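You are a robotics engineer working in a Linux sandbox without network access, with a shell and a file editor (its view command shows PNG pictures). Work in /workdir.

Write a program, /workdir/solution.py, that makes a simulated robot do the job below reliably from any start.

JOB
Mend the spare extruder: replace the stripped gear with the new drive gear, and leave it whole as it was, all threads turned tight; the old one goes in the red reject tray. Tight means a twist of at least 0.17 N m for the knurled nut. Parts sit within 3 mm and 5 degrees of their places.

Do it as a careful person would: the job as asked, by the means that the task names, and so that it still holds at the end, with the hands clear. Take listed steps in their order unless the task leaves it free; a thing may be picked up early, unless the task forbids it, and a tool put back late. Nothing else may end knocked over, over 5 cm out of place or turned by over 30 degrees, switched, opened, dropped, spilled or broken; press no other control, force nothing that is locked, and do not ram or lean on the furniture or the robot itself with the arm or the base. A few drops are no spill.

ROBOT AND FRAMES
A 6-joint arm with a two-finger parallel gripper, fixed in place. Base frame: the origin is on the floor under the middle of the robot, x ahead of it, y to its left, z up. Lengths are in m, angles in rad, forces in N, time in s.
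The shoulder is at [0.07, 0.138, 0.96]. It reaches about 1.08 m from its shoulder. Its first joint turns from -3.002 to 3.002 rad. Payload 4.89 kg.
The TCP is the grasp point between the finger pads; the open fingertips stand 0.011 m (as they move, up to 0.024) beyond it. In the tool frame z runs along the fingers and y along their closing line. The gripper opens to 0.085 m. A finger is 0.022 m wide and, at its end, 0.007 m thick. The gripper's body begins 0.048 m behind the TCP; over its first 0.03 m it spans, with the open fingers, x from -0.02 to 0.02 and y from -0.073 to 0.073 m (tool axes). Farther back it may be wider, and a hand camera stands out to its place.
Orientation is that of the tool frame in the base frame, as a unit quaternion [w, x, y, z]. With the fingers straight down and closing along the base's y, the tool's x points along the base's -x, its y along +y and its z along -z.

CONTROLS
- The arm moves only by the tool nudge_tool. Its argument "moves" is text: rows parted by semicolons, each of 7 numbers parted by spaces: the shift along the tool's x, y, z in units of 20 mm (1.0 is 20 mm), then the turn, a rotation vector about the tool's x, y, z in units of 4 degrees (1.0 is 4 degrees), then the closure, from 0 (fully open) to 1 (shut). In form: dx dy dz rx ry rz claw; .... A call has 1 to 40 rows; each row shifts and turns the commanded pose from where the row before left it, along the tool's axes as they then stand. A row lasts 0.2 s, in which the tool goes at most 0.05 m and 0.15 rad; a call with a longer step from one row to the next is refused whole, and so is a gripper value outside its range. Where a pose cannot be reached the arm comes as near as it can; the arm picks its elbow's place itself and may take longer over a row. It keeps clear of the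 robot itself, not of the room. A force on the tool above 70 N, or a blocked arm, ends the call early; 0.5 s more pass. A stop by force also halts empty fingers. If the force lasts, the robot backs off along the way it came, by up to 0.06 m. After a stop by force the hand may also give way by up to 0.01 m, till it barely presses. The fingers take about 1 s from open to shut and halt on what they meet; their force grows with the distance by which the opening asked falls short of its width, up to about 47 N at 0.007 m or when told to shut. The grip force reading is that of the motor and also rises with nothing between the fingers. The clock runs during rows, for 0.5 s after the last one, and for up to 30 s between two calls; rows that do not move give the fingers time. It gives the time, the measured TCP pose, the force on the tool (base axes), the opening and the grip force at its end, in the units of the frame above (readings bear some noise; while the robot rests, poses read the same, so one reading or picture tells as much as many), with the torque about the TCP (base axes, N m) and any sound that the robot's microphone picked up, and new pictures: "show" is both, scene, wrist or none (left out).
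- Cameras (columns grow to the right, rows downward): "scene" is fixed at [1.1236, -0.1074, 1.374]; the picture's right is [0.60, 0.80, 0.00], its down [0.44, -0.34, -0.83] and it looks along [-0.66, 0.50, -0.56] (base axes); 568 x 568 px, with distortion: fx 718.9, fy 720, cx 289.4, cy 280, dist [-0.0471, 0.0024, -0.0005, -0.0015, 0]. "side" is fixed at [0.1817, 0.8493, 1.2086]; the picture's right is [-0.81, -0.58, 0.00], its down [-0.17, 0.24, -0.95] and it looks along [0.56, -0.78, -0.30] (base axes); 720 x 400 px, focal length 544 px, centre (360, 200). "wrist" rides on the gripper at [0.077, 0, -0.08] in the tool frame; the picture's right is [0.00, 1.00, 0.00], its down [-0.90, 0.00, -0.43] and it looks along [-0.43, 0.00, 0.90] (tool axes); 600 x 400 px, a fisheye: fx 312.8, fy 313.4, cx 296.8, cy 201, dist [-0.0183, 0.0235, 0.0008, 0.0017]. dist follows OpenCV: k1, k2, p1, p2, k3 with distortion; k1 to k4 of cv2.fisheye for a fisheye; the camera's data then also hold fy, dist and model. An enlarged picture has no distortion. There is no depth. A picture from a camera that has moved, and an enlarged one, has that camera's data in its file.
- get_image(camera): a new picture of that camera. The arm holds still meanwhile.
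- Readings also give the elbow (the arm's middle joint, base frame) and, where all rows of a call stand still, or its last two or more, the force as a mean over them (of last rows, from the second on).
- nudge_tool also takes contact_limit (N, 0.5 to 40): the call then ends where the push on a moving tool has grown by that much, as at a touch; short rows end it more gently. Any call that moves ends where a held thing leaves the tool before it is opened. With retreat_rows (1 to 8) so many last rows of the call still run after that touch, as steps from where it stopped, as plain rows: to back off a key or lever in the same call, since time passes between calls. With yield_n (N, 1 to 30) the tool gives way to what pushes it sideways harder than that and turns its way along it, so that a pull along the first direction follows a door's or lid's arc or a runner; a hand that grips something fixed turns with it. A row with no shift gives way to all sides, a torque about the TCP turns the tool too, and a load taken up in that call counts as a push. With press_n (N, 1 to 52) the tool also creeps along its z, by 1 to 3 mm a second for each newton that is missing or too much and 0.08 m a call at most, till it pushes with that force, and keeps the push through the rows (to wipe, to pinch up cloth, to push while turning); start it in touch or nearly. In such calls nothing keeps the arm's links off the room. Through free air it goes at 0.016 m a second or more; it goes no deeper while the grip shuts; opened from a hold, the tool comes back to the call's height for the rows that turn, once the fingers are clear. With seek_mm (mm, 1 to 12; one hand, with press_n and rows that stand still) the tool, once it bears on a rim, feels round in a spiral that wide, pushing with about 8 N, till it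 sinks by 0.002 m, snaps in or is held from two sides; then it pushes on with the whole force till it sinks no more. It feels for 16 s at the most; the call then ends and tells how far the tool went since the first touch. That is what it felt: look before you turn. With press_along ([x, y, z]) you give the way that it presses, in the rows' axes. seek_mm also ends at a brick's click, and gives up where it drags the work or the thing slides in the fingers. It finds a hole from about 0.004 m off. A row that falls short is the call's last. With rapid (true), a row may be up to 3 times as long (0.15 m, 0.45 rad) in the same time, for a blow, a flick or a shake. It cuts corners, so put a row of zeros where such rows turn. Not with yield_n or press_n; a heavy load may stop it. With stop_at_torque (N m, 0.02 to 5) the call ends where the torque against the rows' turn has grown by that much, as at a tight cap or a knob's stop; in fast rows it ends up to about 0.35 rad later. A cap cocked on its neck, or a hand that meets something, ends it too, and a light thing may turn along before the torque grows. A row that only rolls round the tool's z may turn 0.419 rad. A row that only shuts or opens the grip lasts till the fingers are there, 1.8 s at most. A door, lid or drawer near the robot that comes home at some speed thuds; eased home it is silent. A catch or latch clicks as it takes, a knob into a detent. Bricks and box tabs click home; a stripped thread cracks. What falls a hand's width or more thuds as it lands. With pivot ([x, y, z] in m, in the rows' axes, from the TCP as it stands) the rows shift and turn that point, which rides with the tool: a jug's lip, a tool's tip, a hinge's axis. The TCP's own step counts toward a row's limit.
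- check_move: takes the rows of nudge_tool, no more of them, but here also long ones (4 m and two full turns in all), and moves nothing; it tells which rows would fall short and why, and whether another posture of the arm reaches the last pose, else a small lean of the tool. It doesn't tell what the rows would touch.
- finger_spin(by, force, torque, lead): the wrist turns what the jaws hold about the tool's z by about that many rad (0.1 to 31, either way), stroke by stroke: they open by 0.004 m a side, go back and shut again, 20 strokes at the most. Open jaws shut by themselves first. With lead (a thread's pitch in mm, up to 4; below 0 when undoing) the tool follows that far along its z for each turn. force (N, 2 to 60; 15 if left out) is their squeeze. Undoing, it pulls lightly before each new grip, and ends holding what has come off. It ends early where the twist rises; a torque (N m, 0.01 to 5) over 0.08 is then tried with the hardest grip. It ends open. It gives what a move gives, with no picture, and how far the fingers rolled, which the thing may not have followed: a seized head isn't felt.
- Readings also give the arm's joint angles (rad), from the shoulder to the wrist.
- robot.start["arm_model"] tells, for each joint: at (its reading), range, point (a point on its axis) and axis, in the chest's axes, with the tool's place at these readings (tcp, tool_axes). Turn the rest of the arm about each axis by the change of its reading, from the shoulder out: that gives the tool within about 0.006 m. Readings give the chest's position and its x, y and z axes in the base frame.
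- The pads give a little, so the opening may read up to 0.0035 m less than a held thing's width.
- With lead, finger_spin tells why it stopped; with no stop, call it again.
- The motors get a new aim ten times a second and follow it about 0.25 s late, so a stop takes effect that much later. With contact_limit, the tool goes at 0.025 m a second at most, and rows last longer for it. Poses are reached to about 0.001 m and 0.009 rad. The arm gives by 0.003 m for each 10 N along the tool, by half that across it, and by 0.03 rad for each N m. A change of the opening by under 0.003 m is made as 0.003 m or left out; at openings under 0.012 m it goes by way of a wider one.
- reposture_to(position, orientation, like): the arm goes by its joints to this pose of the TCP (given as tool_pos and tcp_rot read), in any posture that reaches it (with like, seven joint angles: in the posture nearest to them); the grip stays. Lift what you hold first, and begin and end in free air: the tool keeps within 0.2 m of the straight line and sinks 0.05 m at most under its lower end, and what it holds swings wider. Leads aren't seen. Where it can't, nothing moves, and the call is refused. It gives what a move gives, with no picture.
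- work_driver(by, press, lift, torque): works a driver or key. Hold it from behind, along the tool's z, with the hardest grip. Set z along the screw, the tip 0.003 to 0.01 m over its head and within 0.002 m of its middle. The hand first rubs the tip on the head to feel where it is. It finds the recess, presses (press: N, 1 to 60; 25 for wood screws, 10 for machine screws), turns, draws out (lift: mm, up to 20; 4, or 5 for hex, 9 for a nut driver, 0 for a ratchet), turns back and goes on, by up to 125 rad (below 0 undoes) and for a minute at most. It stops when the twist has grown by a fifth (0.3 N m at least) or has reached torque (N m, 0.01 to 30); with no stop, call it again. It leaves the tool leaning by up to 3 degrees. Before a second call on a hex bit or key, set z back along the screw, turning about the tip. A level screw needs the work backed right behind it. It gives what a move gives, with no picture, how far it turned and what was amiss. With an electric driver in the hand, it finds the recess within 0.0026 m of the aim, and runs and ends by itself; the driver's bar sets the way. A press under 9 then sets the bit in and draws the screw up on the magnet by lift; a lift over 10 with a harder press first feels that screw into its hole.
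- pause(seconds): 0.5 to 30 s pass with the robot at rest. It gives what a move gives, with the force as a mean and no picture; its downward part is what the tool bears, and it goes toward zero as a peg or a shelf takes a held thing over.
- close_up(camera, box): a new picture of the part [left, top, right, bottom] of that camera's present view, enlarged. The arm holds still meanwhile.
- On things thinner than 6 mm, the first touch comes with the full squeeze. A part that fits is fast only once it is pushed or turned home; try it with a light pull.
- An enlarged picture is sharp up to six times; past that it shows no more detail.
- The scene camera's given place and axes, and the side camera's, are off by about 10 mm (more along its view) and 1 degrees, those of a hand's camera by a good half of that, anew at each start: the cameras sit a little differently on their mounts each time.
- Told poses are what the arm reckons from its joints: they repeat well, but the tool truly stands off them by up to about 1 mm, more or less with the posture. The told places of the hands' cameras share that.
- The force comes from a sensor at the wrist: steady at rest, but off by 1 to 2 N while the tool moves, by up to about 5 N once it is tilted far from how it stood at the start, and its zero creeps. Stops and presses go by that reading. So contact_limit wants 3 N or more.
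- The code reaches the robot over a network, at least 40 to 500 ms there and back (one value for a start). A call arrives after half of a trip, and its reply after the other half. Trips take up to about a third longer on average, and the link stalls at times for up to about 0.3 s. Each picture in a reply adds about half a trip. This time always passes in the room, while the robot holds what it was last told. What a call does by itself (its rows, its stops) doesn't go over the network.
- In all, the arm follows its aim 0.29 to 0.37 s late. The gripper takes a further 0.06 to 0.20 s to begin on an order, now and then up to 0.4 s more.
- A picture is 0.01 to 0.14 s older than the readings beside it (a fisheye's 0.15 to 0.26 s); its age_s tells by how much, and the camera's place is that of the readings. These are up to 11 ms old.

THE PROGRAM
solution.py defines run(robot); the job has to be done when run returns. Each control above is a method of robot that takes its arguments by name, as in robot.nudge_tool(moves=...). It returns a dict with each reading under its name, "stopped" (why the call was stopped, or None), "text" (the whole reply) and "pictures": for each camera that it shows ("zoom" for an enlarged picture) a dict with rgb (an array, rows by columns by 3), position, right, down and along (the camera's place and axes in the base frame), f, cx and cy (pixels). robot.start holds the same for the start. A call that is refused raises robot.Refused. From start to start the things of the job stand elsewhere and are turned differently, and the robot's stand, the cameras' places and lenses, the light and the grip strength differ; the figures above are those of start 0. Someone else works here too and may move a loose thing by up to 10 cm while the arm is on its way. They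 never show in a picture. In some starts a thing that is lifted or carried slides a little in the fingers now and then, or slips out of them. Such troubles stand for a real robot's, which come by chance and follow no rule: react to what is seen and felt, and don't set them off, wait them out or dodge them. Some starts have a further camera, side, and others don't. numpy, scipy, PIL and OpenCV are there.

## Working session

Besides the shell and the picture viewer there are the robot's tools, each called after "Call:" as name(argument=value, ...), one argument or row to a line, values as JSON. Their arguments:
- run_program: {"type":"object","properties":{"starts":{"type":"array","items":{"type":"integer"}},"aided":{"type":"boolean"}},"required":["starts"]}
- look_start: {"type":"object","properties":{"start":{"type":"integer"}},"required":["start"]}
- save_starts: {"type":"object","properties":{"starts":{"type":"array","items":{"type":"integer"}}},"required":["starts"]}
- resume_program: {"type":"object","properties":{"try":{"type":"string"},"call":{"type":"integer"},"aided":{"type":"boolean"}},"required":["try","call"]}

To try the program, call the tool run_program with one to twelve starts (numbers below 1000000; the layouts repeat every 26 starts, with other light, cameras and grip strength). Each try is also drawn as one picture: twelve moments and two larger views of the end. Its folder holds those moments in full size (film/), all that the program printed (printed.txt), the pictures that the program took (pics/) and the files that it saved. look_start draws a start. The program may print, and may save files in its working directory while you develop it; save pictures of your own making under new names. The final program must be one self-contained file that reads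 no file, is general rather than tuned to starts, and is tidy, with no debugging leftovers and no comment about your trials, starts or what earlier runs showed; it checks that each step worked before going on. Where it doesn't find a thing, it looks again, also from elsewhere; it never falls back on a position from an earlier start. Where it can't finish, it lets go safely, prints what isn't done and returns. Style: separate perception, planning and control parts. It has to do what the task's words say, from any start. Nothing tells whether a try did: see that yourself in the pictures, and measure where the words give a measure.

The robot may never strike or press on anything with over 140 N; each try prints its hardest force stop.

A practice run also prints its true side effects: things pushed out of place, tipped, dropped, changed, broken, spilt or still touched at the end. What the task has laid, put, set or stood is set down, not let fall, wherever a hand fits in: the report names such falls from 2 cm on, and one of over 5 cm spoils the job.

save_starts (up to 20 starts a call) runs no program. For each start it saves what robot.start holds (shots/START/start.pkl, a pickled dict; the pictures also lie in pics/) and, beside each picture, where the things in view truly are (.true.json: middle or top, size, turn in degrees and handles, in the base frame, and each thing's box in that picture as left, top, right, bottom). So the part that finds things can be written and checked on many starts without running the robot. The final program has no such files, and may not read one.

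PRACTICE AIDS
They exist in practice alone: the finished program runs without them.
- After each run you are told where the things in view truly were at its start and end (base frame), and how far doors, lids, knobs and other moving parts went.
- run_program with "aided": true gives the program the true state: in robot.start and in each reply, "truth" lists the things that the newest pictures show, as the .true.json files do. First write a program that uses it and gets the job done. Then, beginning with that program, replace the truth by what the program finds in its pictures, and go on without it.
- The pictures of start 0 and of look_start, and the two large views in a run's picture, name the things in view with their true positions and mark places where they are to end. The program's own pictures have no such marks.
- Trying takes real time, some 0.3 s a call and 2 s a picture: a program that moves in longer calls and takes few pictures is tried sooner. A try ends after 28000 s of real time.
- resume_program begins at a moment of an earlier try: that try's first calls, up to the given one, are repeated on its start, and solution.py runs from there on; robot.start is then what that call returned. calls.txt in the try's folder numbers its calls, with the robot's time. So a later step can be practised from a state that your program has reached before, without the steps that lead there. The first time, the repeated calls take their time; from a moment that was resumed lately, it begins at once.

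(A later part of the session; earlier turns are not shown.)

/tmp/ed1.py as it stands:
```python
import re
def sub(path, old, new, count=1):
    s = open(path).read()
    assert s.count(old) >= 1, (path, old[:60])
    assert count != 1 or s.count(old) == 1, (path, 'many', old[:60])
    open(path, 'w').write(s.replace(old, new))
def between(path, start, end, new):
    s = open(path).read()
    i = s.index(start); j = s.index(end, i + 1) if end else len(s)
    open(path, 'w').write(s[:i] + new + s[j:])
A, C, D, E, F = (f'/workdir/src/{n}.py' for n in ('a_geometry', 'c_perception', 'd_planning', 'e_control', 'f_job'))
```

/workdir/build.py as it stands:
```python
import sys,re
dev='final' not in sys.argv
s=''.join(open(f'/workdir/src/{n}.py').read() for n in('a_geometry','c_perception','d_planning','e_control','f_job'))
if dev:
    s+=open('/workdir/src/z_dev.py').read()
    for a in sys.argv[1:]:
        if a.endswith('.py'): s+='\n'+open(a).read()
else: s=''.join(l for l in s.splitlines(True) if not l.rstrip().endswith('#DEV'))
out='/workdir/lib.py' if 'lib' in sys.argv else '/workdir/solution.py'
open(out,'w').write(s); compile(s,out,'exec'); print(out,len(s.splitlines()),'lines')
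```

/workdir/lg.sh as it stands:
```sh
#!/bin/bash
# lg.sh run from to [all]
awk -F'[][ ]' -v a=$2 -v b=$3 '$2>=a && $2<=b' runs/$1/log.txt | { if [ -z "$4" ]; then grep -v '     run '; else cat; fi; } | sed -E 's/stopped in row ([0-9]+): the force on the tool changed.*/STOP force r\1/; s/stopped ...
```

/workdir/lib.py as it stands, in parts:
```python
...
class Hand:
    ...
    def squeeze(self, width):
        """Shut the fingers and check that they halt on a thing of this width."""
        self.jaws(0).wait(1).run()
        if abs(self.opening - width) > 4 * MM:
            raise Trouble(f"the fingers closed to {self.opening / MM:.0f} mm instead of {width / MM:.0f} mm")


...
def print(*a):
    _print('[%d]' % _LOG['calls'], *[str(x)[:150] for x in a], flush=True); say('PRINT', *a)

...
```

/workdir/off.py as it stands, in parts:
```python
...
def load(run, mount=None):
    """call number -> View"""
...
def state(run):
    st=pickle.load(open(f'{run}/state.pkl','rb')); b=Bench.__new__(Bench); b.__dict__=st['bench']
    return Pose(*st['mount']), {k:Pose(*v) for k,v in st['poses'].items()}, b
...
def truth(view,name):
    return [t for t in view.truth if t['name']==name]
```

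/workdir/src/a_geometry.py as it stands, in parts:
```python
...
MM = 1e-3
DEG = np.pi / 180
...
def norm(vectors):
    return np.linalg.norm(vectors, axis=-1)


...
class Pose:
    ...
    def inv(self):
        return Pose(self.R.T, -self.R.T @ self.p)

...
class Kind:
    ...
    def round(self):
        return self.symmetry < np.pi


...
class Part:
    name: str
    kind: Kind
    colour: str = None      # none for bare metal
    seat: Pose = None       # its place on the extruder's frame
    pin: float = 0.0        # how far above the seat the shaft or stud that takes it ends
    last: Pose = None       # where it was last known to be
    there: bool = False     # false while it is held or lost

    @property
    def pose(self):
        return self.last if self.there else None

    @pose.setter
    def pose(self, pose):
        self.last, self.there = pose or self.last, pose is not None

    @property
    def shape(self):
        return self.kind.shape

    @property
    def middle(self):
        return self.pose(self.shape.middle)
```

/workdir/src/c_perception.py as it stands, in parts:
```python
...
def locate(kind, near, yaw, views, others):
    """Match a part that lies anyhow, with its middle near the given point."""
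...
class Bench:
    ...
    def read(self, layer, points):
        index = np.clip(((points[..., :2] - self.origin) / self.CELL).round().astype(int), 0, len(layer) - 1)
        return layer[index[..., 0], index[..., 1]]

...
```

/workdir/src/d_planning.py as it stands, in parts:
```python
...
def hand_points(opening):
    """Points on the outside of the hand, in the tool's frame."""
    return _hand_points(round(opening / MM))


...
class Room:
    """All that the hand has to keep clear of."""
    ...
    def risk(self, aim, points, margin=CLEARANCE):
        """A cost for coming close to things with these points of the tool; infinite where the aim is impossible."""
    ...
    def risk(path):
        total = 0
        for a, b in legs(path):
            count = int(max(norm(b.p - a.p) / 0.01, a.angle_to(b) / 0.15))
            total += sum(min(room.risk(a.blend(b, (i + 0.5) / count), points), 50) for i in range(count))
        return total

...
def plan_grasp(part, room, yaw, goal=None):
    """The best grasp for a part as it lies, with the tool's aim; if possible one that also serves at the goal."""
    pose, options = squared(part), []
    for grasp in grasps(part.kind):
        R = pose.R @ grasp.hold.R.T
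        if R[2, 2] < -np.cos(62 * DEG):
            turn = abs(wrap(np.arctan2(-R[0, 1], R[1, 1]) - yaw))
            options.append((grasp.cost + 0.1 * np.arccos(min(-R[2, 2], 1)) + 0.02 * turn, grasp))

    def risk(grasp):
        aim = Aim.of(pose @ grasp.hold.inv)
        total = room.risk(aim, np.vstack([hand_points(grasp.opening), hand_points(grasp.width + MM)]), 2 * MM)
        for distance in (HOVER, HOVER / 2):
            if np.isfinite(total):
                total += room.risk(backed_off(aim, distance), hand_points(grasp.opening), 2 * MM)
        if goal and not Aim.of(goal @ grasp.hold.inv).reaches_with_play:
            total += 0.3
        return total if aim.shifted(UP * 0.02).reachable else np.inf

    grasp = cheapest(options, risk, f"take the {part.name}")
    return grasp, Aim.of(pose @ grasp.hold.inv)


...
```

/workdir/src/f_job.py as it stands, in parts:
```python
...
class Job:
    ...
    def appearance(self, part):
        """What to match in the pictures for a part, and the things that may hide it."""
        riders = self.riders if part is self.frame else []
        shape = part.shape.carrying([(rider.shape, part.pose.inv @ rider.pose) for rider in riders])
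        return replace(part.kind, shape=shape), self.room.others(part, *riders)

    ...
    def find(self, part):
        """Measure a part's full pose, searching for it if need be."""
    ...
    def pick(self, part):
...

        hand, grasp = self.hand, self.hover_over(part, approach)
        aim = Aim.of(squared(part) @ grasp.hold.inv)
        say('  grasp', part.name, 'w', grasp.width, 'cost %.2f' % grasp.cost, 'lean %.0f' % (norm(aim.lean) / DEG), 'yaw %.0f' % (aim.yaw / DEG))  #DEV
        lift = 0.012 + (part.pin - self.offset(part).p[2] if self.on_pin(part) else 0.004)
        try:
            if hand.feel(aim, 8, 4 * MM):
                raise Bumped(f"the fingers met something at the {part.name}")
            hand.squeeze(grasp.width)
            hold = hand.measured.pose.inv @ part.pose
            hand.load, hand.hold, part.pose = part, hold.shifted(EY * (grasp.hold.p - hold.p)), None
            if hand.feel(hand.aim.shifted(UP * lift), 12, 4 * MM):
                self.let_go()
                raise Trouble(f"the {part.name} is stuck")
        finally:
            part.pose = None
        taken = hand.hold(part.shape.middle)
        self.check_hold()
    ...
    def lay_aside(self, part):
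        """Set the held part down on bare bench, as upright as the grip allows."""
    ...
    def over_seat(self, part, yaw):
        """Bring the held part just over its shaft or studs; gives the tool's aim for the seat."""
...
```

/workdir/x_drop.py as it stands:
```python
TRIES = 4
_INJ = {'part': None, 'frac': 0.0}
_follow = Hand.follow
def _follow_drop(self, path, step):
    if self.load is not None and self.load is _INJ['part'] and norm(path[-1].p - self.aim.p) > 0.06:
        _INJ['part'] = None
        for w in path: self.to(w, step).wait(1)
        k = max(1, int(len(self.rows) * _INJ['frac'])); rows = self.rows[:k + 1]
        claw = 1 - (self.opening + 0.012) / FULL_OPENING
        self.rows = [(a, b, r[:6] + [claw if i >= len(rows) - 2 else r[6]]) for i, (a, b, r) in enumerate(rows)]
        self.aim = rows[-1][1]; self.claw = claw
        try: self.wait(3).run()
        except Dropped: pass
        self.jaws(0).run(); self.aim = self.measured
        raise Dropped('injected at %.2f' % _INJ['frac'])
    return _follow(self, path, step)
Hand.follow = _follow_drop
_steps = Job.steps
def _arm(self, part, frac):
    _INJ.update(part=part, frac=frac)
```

View /workdir/v/m.jpg

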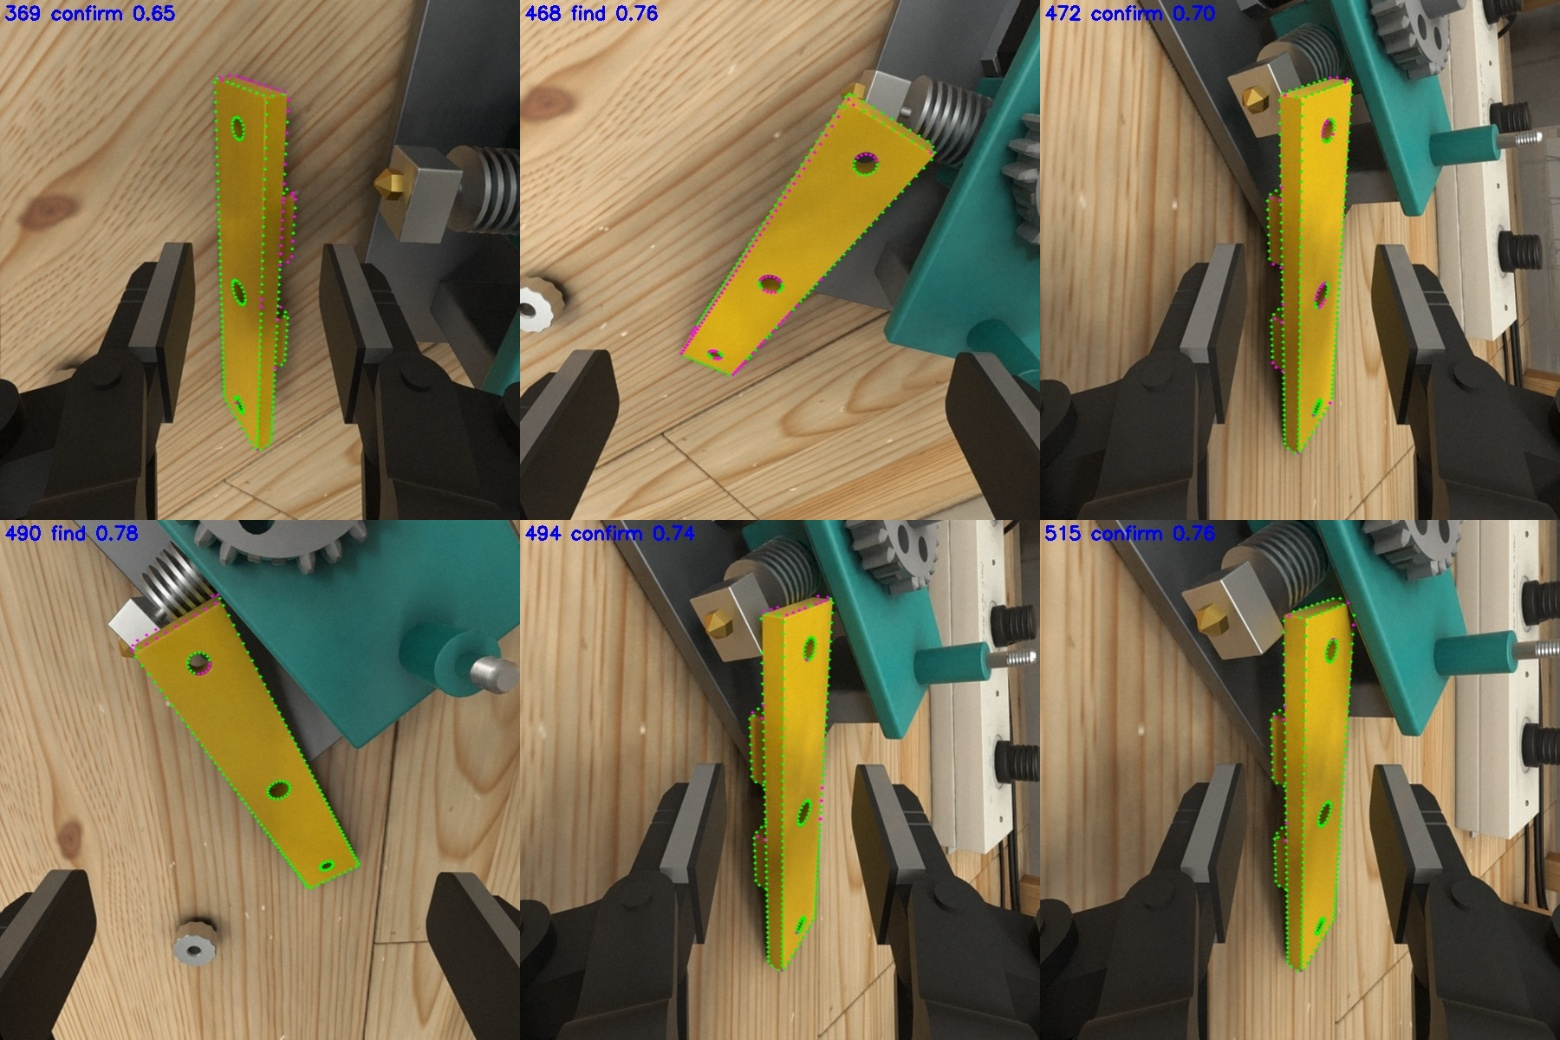

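```bash
cd /workdir && cat t15.py; cat off.py | head -60; cat x_restore.py x_t.py
```

```text
from off import *
run='runs/030_start103'; mount,poses,b=state(run)
lib.Hand=lambda r:type('H',(),{'load':None})(); lib.Camera=lambda *a:None
job=Job(None); job.room=room=Room(b,job.parts)
for p in job.parts: p.pose=poses.get(p.name)
fr=job.frame.pose; print(np.round(fr.inv(job.cover.pose.p)/MM,1))
for roll,name in ((0,'up'),(180,'inv'),(90,'side'),(-90,'side2'),(122,'lean'),(-122,'lean2')):
  for y in (70,82,110):
    job.cover.pose=resting(job.cover,fr.R@rot(EX*roll*DEG),fr([-40*MM,y*MM,0]))
    t=time.time()
    try:
        g,aim=plan_grasp(job.cover,room,0,fr@job.cover.seat); print(name,y,'w',round(g.width/MM),'cost %.2f lean %.0f risk %.2f'%(g.cost,norm(aim.lean)/DEG,room.risk(aim,hand_points(g.opening),2*MM)),'%.1fs'%(time.time()-t))
    except Trouble as e: print(name,y,e,'%.1fs'%(time.time()-t))
run='runs/031_start80'; mount,poses,b=state(run); job.room=room=Room(b,job.parts)
for p in job.parts: p.pose=poses.get(p.name)
t=time.time()
try: g,aim=plan_grasp(job.cover,room,0); print(g.width,g.cost,norm(aim.lean)/DEG)
except Trouble as e: print(e)
aim,shift=plan_drag(job.cover,room,0); print(job.cover.pose.inv(aim.p),job.cover.pose.R.T@shift,aim.lean/DEG,time.time()-t)
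"""offline helpers"""
import pickle, glob, sys, time, os
import lib
from lib import *
lib.say = lambda *a, **k: None
import builtins; print = builtins.print
def toolpose(t):
    w,x,y,z=t['tcp_rot']; return Pose(Rotation.from_quat([x,y,z,w]).as_matrix(), np.array(t['tool_pos']))
def load(run, mount=None):
    """call number -> View"""
    V=pickle.load(open(f'{run}/views.pkl','rb')); files=sorted(f for f in glob.glob(f'{run}/pics/*.png') if not os.path.basename(f).startswith('000'))
    assert len(files)==len(V),(len(files),len(V))
    class D(dict):
        def __missing__(s,k):
            i=[v['call'] for v in V].index(k); v=V[i]
            pic=dict(v['pic'],rgb=np.ascontiguousarray(cv2.imread(files[i])[...,::-1]))
            s[k]=View(pic,mount or level(),toolpose(v['tool']),v['tool']['gripper_width']); s[k].truth=v['truth']; return s[k]
    d=D(); d.calls=[v['call'] for v in V]; d.cams=[v['cam'] for v in V]; return d
def state(run):
    st=pickle.load(open(f'{run}/state.pkl','rb')); b=Bench.__new__(Bench); b.__dict__=st['bench']
    return Pose(*st['mount']), {k:Pose(*v) for k,v in st['poses'].items()}, b
def overlay(view,shape,pose,others=(),text=''):
    im=np.ascontiguousarray(view.rgb).copy(); X,Tn=view.visible(shape,pose,others)
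    if len(X)>3:
        N,res,w=view.edges_near(X,Tn,0.8*MM)
        for u,rr,gg in zip(view.project(X),res,w): cv2.circle(im,tuple(int(k) for k in np.round(u*16)),20,(0,255,0) if abs(rr)<0.3*MM and gg>0.4 else (255,0,255),-1,cv2.LINE_AA,4)
    cv2.putText(im,text,(5,22),0,0.7,(0,0,255),2); return im
def sheet(ims,cols,h,out='v/m.png'):
    ims=[cv2.resize(i,(int(i.shape[1]*h/i.shape[0]),h),interpolation=cv2.INTER_AREA) for i in ims]; w=max(i.shape[1] for i in ims)
    rows=(len(ims)+cols-1)//cols; S=np.zeros((rows*h,cols*w,3),np.uint8)
    for k,i in enumerate(ims): S[k//cols*h:k//cols*h+h,k%cols*w:k%cols*w+i.shape[1]]=i
    cv2.imwrite(out,S[...,::-1])
def truth(view,name):
    return [t for t in view.truth if t['name']==name]
def restore(job, run):
    st = _pickle.load(open('/workdir/runs/%s/state.pkl' % run, 'rb')); b = Bench.__new__(Bench); b.__dict__ = st['bench']
    job.camera.mount = Pose(*st['mount']); job.room = Room(b, job.parts); job.calibrated = True
    for p in job.parts:
        if p.name in st['poses']: p.pose = Pose(*st['poses'][p.name])
    job.stations = survey_aims(job.frame.pose.p)
    job.hand.claw = 1 - job.hand.opening / FULL_OPENING
def run(robot):
    robot = Logged(robot)
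    r = dict(robot.nudge_tool(moves='0 0 0 0 0 0 %f' % CLAW)); r['pictures'] = robot.get_image(camera='wrist')['pictures']; robot.start = r
    Job(robot).run()
CLAW = 0
TRIES = 2
def steps(self):
    restore(self, '036_start117')
    self.cover.pose = Pose(rot(UP * -112 * DEG) @ rot(EX * np.pi), np.array([0.7093, 0.3025, 0.8374]))
    return [('take off', self.take_off, self.cover)]
Job.steps = steps
```

```bash
cd /workdir && python3 build.py lib && cat > t17.py <<'E'
from off import *
run='runs/040_start127'; mount,poses,b=state(run)
lib.Hand=lambda r:type('H',(),{'load':None})(); lib.Camera=lambda *a:None
job=Job(None); job.room=room=Room(b,job.parts)
for p in job.parts: p.pose=poses.get(p.name)
V=load(run,mount)
v=V[515]
t=truth(v,'gear cover')[0]; print(t)
kind,others=job.appearance(job.cover)
m=locate(kind,np.array(t['centre']),-25*DEG,[V[510],V[515]],others); job.cover.pose=m.pose; print(m.pose.p,m.pose.tilt/DEG,m.score)
for k in range(8):
    t0=time.time()
    try:
        g,aim=plan_grasp(job.cover,room,0,job.frame.pose@job.cover.seat); print('w',round(g.width/MM),'cost %.2f lean %.0f risk %.2f'%(g.cost,norm(aim.lean)/DEG,room.risk(aim,hand_points(g.opening),2*MM)),np.round(job.cover.pose.inv(aim.p)/MM),'%.1fs'%(time.time()-t0))
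    except Trouble as e: print(e); break
    room.snags.append(aim)
E
python3 t17.py
```

```text
/workdir/lib.py 2225 lines
{'name': 'gear cover', 'centre': [0.867, 0.259, 0.841], 'size': [0.144, 0.028, 0.017], 'yaw': -25.0, 'tilt': 162, 'foot_top_z': [0.81, 0.872]}
[0.86910439 0.25873413 0.8492121 ] 161.73519917148792 0.7350353833970054
w 26 cost 2.23 lean 54 risk 0.01 [-25.  13.  -2.] 3.0s
w 26 cost 2.40 lean 49 risk 0.00 [-25.  14.  -2.] 0.2s
w 26 cost 2.36 lean 51 risk 0.01 [-24.  13.  -2.] 0.2s
w 26 cost 2.41 lean 50 risk 0.01 [-32.  13.  -2.] 0.3s
w 26 cost 2.40 lean 49 risk 0.00 [-28.  14.  -2.] 0.3s
w 26 cost 2.42 lean 53 risk 0.00 [-35.  12.  -1.] 0.3s
w 28 cost 2.79 lean 23 risk 0.00 [ -8.  -0. -17.] 0.3s
w 28 cost 2.64 lean 9 risk 0.00 [ -4.  -0. -17.] 0.4s
```

```bash
cd /workdir && cp -r src /tmp/src_bak4 && python3 - <<'E'
exec(open('/tmp/ed1.py').read())
sub(A,"""    there: bool = False     # false while it is held or lost
""","""    there: bool = False     # false while it is held or lost
    misses: list = field(default_factory=list)      # the widths of the grips that have failed since it was last held
""")
sub(D,"""            options.append((grasp.cost + 0.1 * np.arccos(min(-R[2, 2], 1)) + 0.02 * turn, grasp))
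""","""            cost = grasp.cost + 0.6 * max(part.misses.count(grasp.width) - 1, 0)
            options.append((cost + 0.1 * np.arccos(min(-R[2, 2], 1)) + 0.02 * turn, grasp))
""")
sub(F,"""            hand.squeeze(grasp.width)
            hold = hand""","""            part.misses.append(grasp.width)
            hand.squeeze(grasp.width)
            part.misses.clear()
            hold = hand""")
E
cat > x_dnut.py <<'E'
TRIES = 7
def _carry(self, part):
    if not part.pose: self.find(part)
    self.pick(part)
    self.over_seat(part, self.hand.aim.yaw)
    self.lay_aside(part)
def steps(self):
    S0 = _steps(self); rng = np.random.default_rng(int(self.robot.start['pictures']['wrist']['rgb'].sum()))
    n1, n2 = self.nuts
    S = S0[:4] + [('arm', _arm, self, n1, rng.uniform(0.05, 0.6)), S0[4], ('arm', _arm, self, n2, rng.uniform(0.05, 0.6)), S0[5]]
    for n in (n1, n2, n1, n2):
        S += [('arm', _arm, self, n, rng.uniform(0.4, 1.0)), ('carry the ' + n.name, _carry, self, n)]
    return S
Job.steps = steps
E
python3 build.py x_drop.py x_dnut.py
```

```text
/workdir/solution.py 2265 lines
```

Call:
run_program(
  starts=[130,131,132,133],
  aided=true,
)

```text
start 130: the program ran to its end; ended at 2415 s after 1092 calls; force stops 0; side effects: none; picture: runs/041_start130/film.png
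truly, at the start (base frame, m): spare extruder middle [0.771, 0.255, 0.868], turned -110.0 degrees; motor pinion middle [0.786, 0.287, 0.889], turned -92.0 degrees; new drive gear middle [0.64, 0.49, 0.839], turned -1.0 degrees; gear cover middle [0.774, 0.253, 0.91], turned -110.0 degrees; knurled nut middle [0.795, 0.31, 0.916], turned -110.0 degrees; knurled nut middle [0.754, 0.197, 0.916], turned -110.0 degrees; stripped gear middle [0.774, 0.253, 0.89], turned -110.0 degrees; red reject tray top [0.604, 0.357, 0.824], turned -45.0 degrees
truly, at the end (base frame, m): spare extruder middle [0.771, 0.252, 0.868], turned -111.0 degrees; motor pinion middle [0.787, 0.284, 0.889], turned -93.0 degrees; new drive gear middle [0.64, 0.49, 0.839], turned -1.0 degrees; gear cover middle [0.774, 0.25, 0.91], turned -110.0 degrees; knurled nut middle [0.795, 0.399, 0.827], turned 104.0 degrees; knurled nut middle [0.914, 0.106, 0.827], turned -10.0 degrees; stripped gear middle [0.774, 0.25, 0.89], turned -111.0 degrees; red reject tray top [0.604, 0.357, 0.824], turned -45.0 degrees; spray bottle trigger middle [0.702, 0.631, 1.0], turned to -0.0 degrees (shut 0.0, open 20.0); dryer plug middle [0.886, 0.54, 0.867], turned -45.0 degrees; printer plug middle [0.967, 0.459, 0.867], turned -45.0 degrees; alcohol spray bottle middle [0.729, 0.616, 0.932], turned -29.0 degrees; parts board middle [0.687, 0.475, 0.829], turned -38.0 degrees; red reject tray middle [0.604, 0.357, 0.832], turned -45.0 degrees; lamp plug middle [1.048, 0.377, 0.867], turned -45.0 degrees; failed print middle [0.905, 0.722, 1.11], turned 111.0 degrees
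truly, parts that move: lamp head turns from 0 (shut) to 60 (open) degrees: -0 at the start, -0 to -0 on the way, -0 at the end; spray bottle trigger turns from 0 (shut) to 20 (open) degrees: -0 at the start, -0 to -0 on the way, -0 at the end; lamp neck turns from 0 (shut) to 50 (open) degrees: -0.1 at the start, -0.1 to -0.1 on the way, -0.1 at the end; lamp switch turns from -12 (shut) to 12 (open) degrees: -12 at the start, -12 to -12 on the way, -12 at the end
[87] While trying to take off the first knurled nut: injected at 0.29
[207] While trying to take off the second knurled nut: injected at 0.24
[257] While trying to carry the first knurled nut: injected at 0.41
[287] While trying to carry the first knurled nut: no way to put the first knurled nut down
[362] While trying to carry the first knurled nut: the extruder does not stay where it is seen
[421] While trying to carry the second knurled nut: injected at 0.53
[453] While trying to carry the second knurled nut: no way to put the second knurled nut down
[621] While trying to carry the first knurled nut: injected at 0.63
[761] While trying to carry the second knurled nut: injected at 0.88
[852] While trying to carry the second knurled nut: the hand met something on its way
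[1039] While trying to carry the second knurled nut: no way to put the second knurled nut down
[1092] The extruder is mended.

start 131: the program ran to its end; ended at 1243 s after 623 calls; force stops 0; side effects: none; picture: runs/041_start131/film.png
truly, at the start (base frame, m): spare extruder middle [0.797, 0.253, 0.868], turned 15.0 degrees; motor pinion middle [0.762, 0.247, 0.889], turned 33.0 degrees; new drive gear middle [0.772, 0.475, 0.838], turned 150.0 degrees; gear cover middle [0.796, 0.256, 0.91], turned 15.0 degrees; knurled nut middle [0.738, 0.24, 0.916], turned 15.0 degrees; knurled nut middle [0.854, 0.272, 0.916], turned 15.0 degrees; stripped gear middle [0.796, 0.256, 0.89], turned 15.0 degrees; red reject tray top [0.534, 0.428, 0.824], turned -45.0 degrees; red reject tray middle [0.534, 0.428, 0.832], turned -45.0 degrees; parts board middle [0.704, 0.453, 0.829], turned -41.0 degrees
truly, at the end (base frame, m): spare extruder middle [0.798, 0.253, 0.868], turned 15.0 degrees; motor pinion middle [0.762, 0.247, 0.889], turned 33.0 degrees; new drive gear middle [0.772, 0.475, 0.838], turned 150.0 degrees; gear cover middle [0.798, 0.257, 0.91], turned 15.0 degrees; knurled nut middle [0.658, 0.333, 0.827], turned -93.0 degrees; knurled nut middle [0.857, 0.133, 0.827], turned -155.0 degrees; stripped gear middle [0.797, 0.256, 0.89], turned 15.0 degrees; red reject tray top [0.534, 0.428, 0.824], turned -45.0 degrees; lamp head middle [1.063, 0.201, 0.977], turned to -0.0 degrees (shut 0.0, open 60.0); lamp neck middle [1.152, 0.119, 0.986], turned to -0.1 degrees (shut 0.0, open 50.0); lamp switch middle [1.146, 0.158, 0.857], turned to -12.0 degrees (shut -12.0, open 12.0); desk lamp middle [1.16, 0.134, 0.882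], turned -45.0 degrees; lamp plug middle [0.978, 0.448, 0.867], turned -45.0 degrees; parts board middle [0.704, 0.453, 0.829], turned -41.0 degrees
truly, parts that move: lamp head turns from 0 (shut) to 60 (open) degrees: -0 at the start, -0 to -0 on the way, -0 at the end; lamp neck turns from 0 (shut) to 50 (open) degrees: -0.1 at the start, -0.1 to -0.1 on the way, -0.1 at the end; spray bottle trigger turns from 0 (shut) to 20 (open) degrees: -0 at the start, -0 to -0 on the way, -0 at the end; lamp switch turns from -12 (shut) to 12 (open) degrees: -12 at the start, -12 to -12 on the way, -12 at the end
[87] While trying to take off the first knurled nut: injected at 0.59
[162] While trying to take off the second knurled nut: injected at 0.29
[195] While trying to carry the first knurled nut: injected at 0.40
[249] While trying to carry the second knurled nut: injected at 0.74
[306] While trying to carry the first knurled nut: injected at 0.70
[398] While trying to carry the first knurled nut: the hand met something on its way
[521] While trying to carry the first knurled nut: the arm did not get where it was sent
[575] While trying to carry the second knurled nut: injected at 0.89
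[623] The extruder is mended.

start 132: the program ran to its end; ended at 1219 s after 673 calls; force stops 0; side effects: none; picture: runs/041_start132/film.png
truly, at the start (base frame, m): spare extruder middle [0.831, 0.191, 0.868], turned -52.0 degrees; motor pinion middle [0.812, 0.222, 0.889], turned -34.0 degrees; new drive gear middle [0.897, 0.311, 0.83], turned -180.0 degrees; gear cover middle [0.834, 0.193, 0.91], turned -52.0 degrees; knurled nut middle [0.797, 0.24, 0.916], turned -52.0 degrees; knurled nut middle [0.871, 0.146, 0.916], turned -52.0 degrees; stripped gear middle [0.834, 0.193, 0.89], turned -52.0 degrees; red reject tray top [0.64, 0.322, 0.824], turned -45.0 degrees
truly, at the end (base frame, m): spare extruder middle [0.831, 0.191, 0.868], turned -52.0 degrees; motor pinion middle [0.812, 0.222, 0.889], turned -34.0 degrees; new drive gear middle [0.897, 0.311, 0.83], turned -180.0 degrees; gear cover middle [0.834, 0.193, 0.91], turned -52.0 degrees; knurled nut middle [0.696, 0.276, 0.832], turned -106.0 degrees; knurled nut middle [0.871, 0.146, 0.916], turned -52.0 degrees; stripped gear middle [0.834, 0.193, 0.89], turned -52.0 degrees; red reject tray top [0.64, 0.322, 0.824], turned -45.0 degrees; red reject tray middle [0.64, 0.322, 0.832], turned -45.0 degrees; parts board middle [0.739, 0.421, 0.829], turned -45.0 degrees; spray bottle trigger middle [0.737, 0.596, 1.0], turned to -0.0 degrees (shut 0.0, open 20.0); alcohol spray bottle middle [0.763, 0.58, 0.932], turned -31.0 degrees; dryer plug middle [0.921, 0.505, 0.867], turned -45.0 degrees; printer plug middle [1.003, 0.423, 0.867], turned -45.0 degrees; lamp plug middle [1.084, 0.342, 0.867], turned -45.0 degrees
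truly, parts that move: lamp head turns from 0 (shut) to 60 (open) degrees: -0 at the start, -0 to -0 on the way, -0 at the end; spray bottle trigger turns from 0 (shut) to 20 (open) degrees: -0 at the start, -0 to -0 on the way, -0 at the end; lamp neck turns from 0 (shut) to 50 (open) degrees: -0.1 at the start, -0.1 to -0.1 on the way, -0.1 at the end
[85] While trying to take off the first knurled nut: injected at 0.54
[184] While trying to take off the first knurled nut: the first knurled nut was not found
[283] While trying to take off the first knurled nut: the first knurled nut was not found
[378] While trying to take off the first knurled nut: the first knurled nut was not found
[480] While trying to take off the first knurled nut: the first knurled nut was not found
[572] While trying to take off the first knurled nut: the first knurled nut was not found
[668] While trying to take off the first knurled nut: the first knurled nut was not found
[673] Not done: take off the first knurled nut; arm; take off the second knurled nut; arm; carry the first knurled nut; arm; carry the second knurled nut; a

start 133: the program ran to its end; ended at 3272 s after 1748 calls; force stops 0; side effects: none; picture: runs/041_start133/film.png
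truly, at the start (base frame, m): spare extruder middle [0.883, 0.164, 0.868], turned -52.0 degrees; motor pinion middle [0.863, 0.194, 0.889], turned -34.0 degrees; new drive gear middle [0.852, 0.334, 0.83], turned 42.0 degrees; gear cover middle [0.885, 0.166, 0.91], turned -52.0 degrees; knurled nut middle [0.848, 0.213, 0.916], turned -52.0 degrees; knurled nut middle [0.923, 0.119, 0.916], turned -52.0 degrees; stripped gear middle [0.885, 0.166, 0.89], turned -52.0 degrees; red reject tray top [0.711, 0.322, 0.824], turned -45.0 degrees
truly, at the end (base frame, m): spare extruder middle [0.883, 0.164, 0.868], turned -52.0 degrees; motor pinion middle [0.863, 0.194, 0.889], turned -34.0 degrees; new drive gear middle [0.921, 0.295, 0.831], turned 43.0 degrees; gear cover middle [0.885, 0.166, 0.91], turned -51.0 degrees; knurled nut middle [0.796, 0.259, 0.827], turned -35.0 degrees; knurled nut middle [0.937, 0.029, 0.832], turned -91.0 degrees; stripped gear middle [0.885, 0.166, 0.89], turned -52.0 degrees; red reject tray top [0.711, 0.322, 0.824], turned -45.0 degrees; lamp head middle [1.24, 0.095, 0.977], turned to -0.0 degrees (shut 0.0, open 60.0); red reject tray middle [0.711, 0.322, 0.832], turned -45.0 degrees; lamp plug middle [1.155, 0.342, 0.867], turned -45.0 degrees; parts board middle [0.81, 0.421, 0.829], turned -45.0 degrees; printer plug middle [1.073, 0.423, 0.867], turned -45.0 degrees
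truly, parts that move: lamp head turns from 0 (shut) to 60 (open) degrees: -0 at the start, -0 to -0 on the way, -0 at the end; spray bottle trigger turns from 0 (shut) to 20 (open) degrees: -0 at the start, -0 to -0 on the way, -0 at the end; lamp neck turns from 0 (shut) to 50 (open) degrees: -0.1 at the start, -0.1 to -0.1 on the way, -0.1 at the end; lamp switch turns from -12 (shut) to 12 (open) degrees: -12 at the start, -12 to -12 on the way, -12 at the end
[106] While trying to take off the first knurled nut: injected at 0.31
[450] While trying to take off the first knurled nut: the first knurled nut does not stay where it is seen
[665] While trying to take off the first knurled nut: the fingers met something at the first knurled nut
[1021] While trying to take off the second knurled nut: injected at 0.35
[1096] While trying to take off the second knurled nut: the hand met something on its way
[1146] While trying to take off the second knurled nut: the hand met something on its way
[1230] While trying to carry the first knurled nut: injected at 0.84
[1284] While trying to carry the second knurled nut: injected at 0.42
[1316] While trying to carry the second knurled nut: no way to put the second knurled nut down
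[1469] While trying to carry the second knurled nut: the hand met something on its way
[1514] While trying to carry the second knurled nut: the hand met something on its way
[1558] While trying to carry the second knurled nut: the hand met something on its way
[1698] While trying to carry the second knurled nut: the hand met something on its way
[1744] While trying to carry the second knurled nut: the hand met something on its way
[1748] Not done: carry the second knurled nut; arm; carry the first knurled nut; arm; carry the second knurled nut
```

```bash
cd /workdir && grep -l "" runs/0{2[5-9],3[0-2],39}*/printed.txt | wc -l; grep -H "left the tool" runs/0*/printed.txt | sed -E 's/: stopped.*//; s/runs.//; s/.printed.txt//' | cut -c1-110; ./lg.sh 041_start132 80 184 | grep -v " roll "
```

```text
50
009_start0:grip t 35.1 p [0.7528, 0.197, 0.9471] F [-0.15, -0.23, 2.81] T [0.0, -0.06, 0.0] w 0.0 37.4 j 2.009
009_start0:turn2 t 52.2 p [0.7525, 0.197, 0.9471] F [-0.4, 0.3, 0.0] T [-0.03, -0.06, 0.0] w 0.0 37.7 j 1.112 
010_start0:STOP stopped in row 6: the held thing left the tool; the commanded pose is now the measured one
010_start0:stopped in row 6: the held thing left the tool; the commanded pose is now the measured one
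011_start0:STOP stopped in row 3: the held thing left the tool; the commanded pose is now the measured one
011_start0:stopped in row 3: the held thing left the tool; the commanded pose is now the measured one
013_start9:STOP stopped in row 3: the held thing left the tool; the commanded pose is now the measured one
013_start9:stopped in row 3: the held thing left the tool; the commanded pose is now the measured one
018_start9:None t 391.2 p [0.7432, 0.2118, 0.9747] e [-0.1  0.7 -0.3] yaw -47.1 eyaw -0.1 lean [ 0.002 -0.005]
018_start9:    if 'left the tool' in why: raise Dropped(why)
018_start9:hand0.Dropped
019_start9:None t 424.0 p [0.8291, 0.0938, 0.9755] e [ 45.2 -73.1   0.5] yaw 71.8 eyaw -61.2 lean [ 0. -0.] F 
019_start9:    if 'left the tool' in why: raise Dropped(why)
019_start9:hand0.Dropped
022_start9:[180 417.4]     run 29  417.4 [0.7966, 0.2135, 0.955] e [54.   2.   3.5] yaw 11.3 F [-0.3, -0.2, 0.
022_start9:While trying to fit the gear cover
024_start17:[182] While trying to fit the gear cover
024_start23:[181] While trying to fit the gear cover
025_start17:<run_path>.Dropped
030_start103:[145] While trying to take off the gear cover
030_start92:[144] While trying to take off the gear cover
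031_start92:[307] While trying to take off the cover
032_start106:[158] While trying to take off the gear cover
036_start117:[147] While trying to take off the gear cover
039_start121:[159] While trying to take off the gear cover
039_start121:[327] While trying to fit and tighten the second knurled nut
039_start122:[143] While trying to take off the gear cover
040_start127:[140] While trying to take off the cover
[82 187.9] pull: rose 1.8 [-0.6, -0.5, 0.1] 
[84 195.7] HEARD ['heard: thud'] 
[85 197.2] PRINT While trying to take off the first nut: injected at 0.54 
[94 212.5] find extruder [0.834 0.193 0.868] [0.8337 0.1928 0.8194] tilt 0.0 0.60 true-seen [-2.7 -1.8 0.5] tilt 0 yaw -52.0
[109 237.4] find first nut [0.615 0.28 0.834] [0.6066 0.2805 0.8259] tilt 39.2 0.13 true-seen [86.9 -8. 0.6] tilt 90 yaw -106.0
[113 244.6] find first nut [0.63 0.265 0.834] [0.6244 0.2696 0.8245] tilt 86.3 0.09 true-seen [77.9 9.5 7. ] tilt 90 yaw -106.0
[118 254.1] find first nut [0.8 0.21 0.888] [0.7994 0.2123 0.8967] tilt 76.3 0.12 true-seen [ 65. -68.1 17.6] tilt 0 yaw -52.0
[125 266.1] find first nut [0.675 0.365 0.831] [0.6711 0.3541 0.8114] tilt 25.4 0.06 true-seen [ 25.9 -75.3 14.3] tilt 90 yaw -106.0
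[132 277.6] find first nut [0.738 0.424 0.826] [0.7387 0.4208 0.8303] tilt 175.7 0.15 true-seen [ -42.5 -145.2 8.6] tilt 90 yaw -106.0
[138 287.9] find first nut [0.736 0.407 0.846] [0.734 0.4116 0.8338] tilt 87.3 0.09 true-seen [ -43.9 -139.4 -2.2] tilt 90 yaw -106.0
[144 298.2] find first nut [0.829 0.315 0.916] [0.8151 0.2984 0.9019] tilt 27.7 0.07 true-seen [-121.1 -24.9 -76.1] tilt 90 yaw -106.0
[172 346.6] find first nut [0.798 0.237 0.916] [0.7941 0.2338 0.8941] tilt 21.6 0.19 true-seen [ 77.5 -90.4 15.4] tilt 0 yaw -52.0
[178 357.0] find first nut [0.696 0.274 0.876] [0.6898 0.266 0.8821] tilt 35.2 0.08 true-seen [ 8.5 13.2 -55.8] tilt 90 yaw -106.0
[184 367.3] find first nut [0.804 0.243 0.896] [0.7981 0.2358 0.8968] tilt 103.1 0.14 true-seen [ 67.6 -94.2 20.7] tilt 0 yaw -52.0
[184 367.3] PRINT While trying to take off the first nut: the first knurled nut was not found 
```

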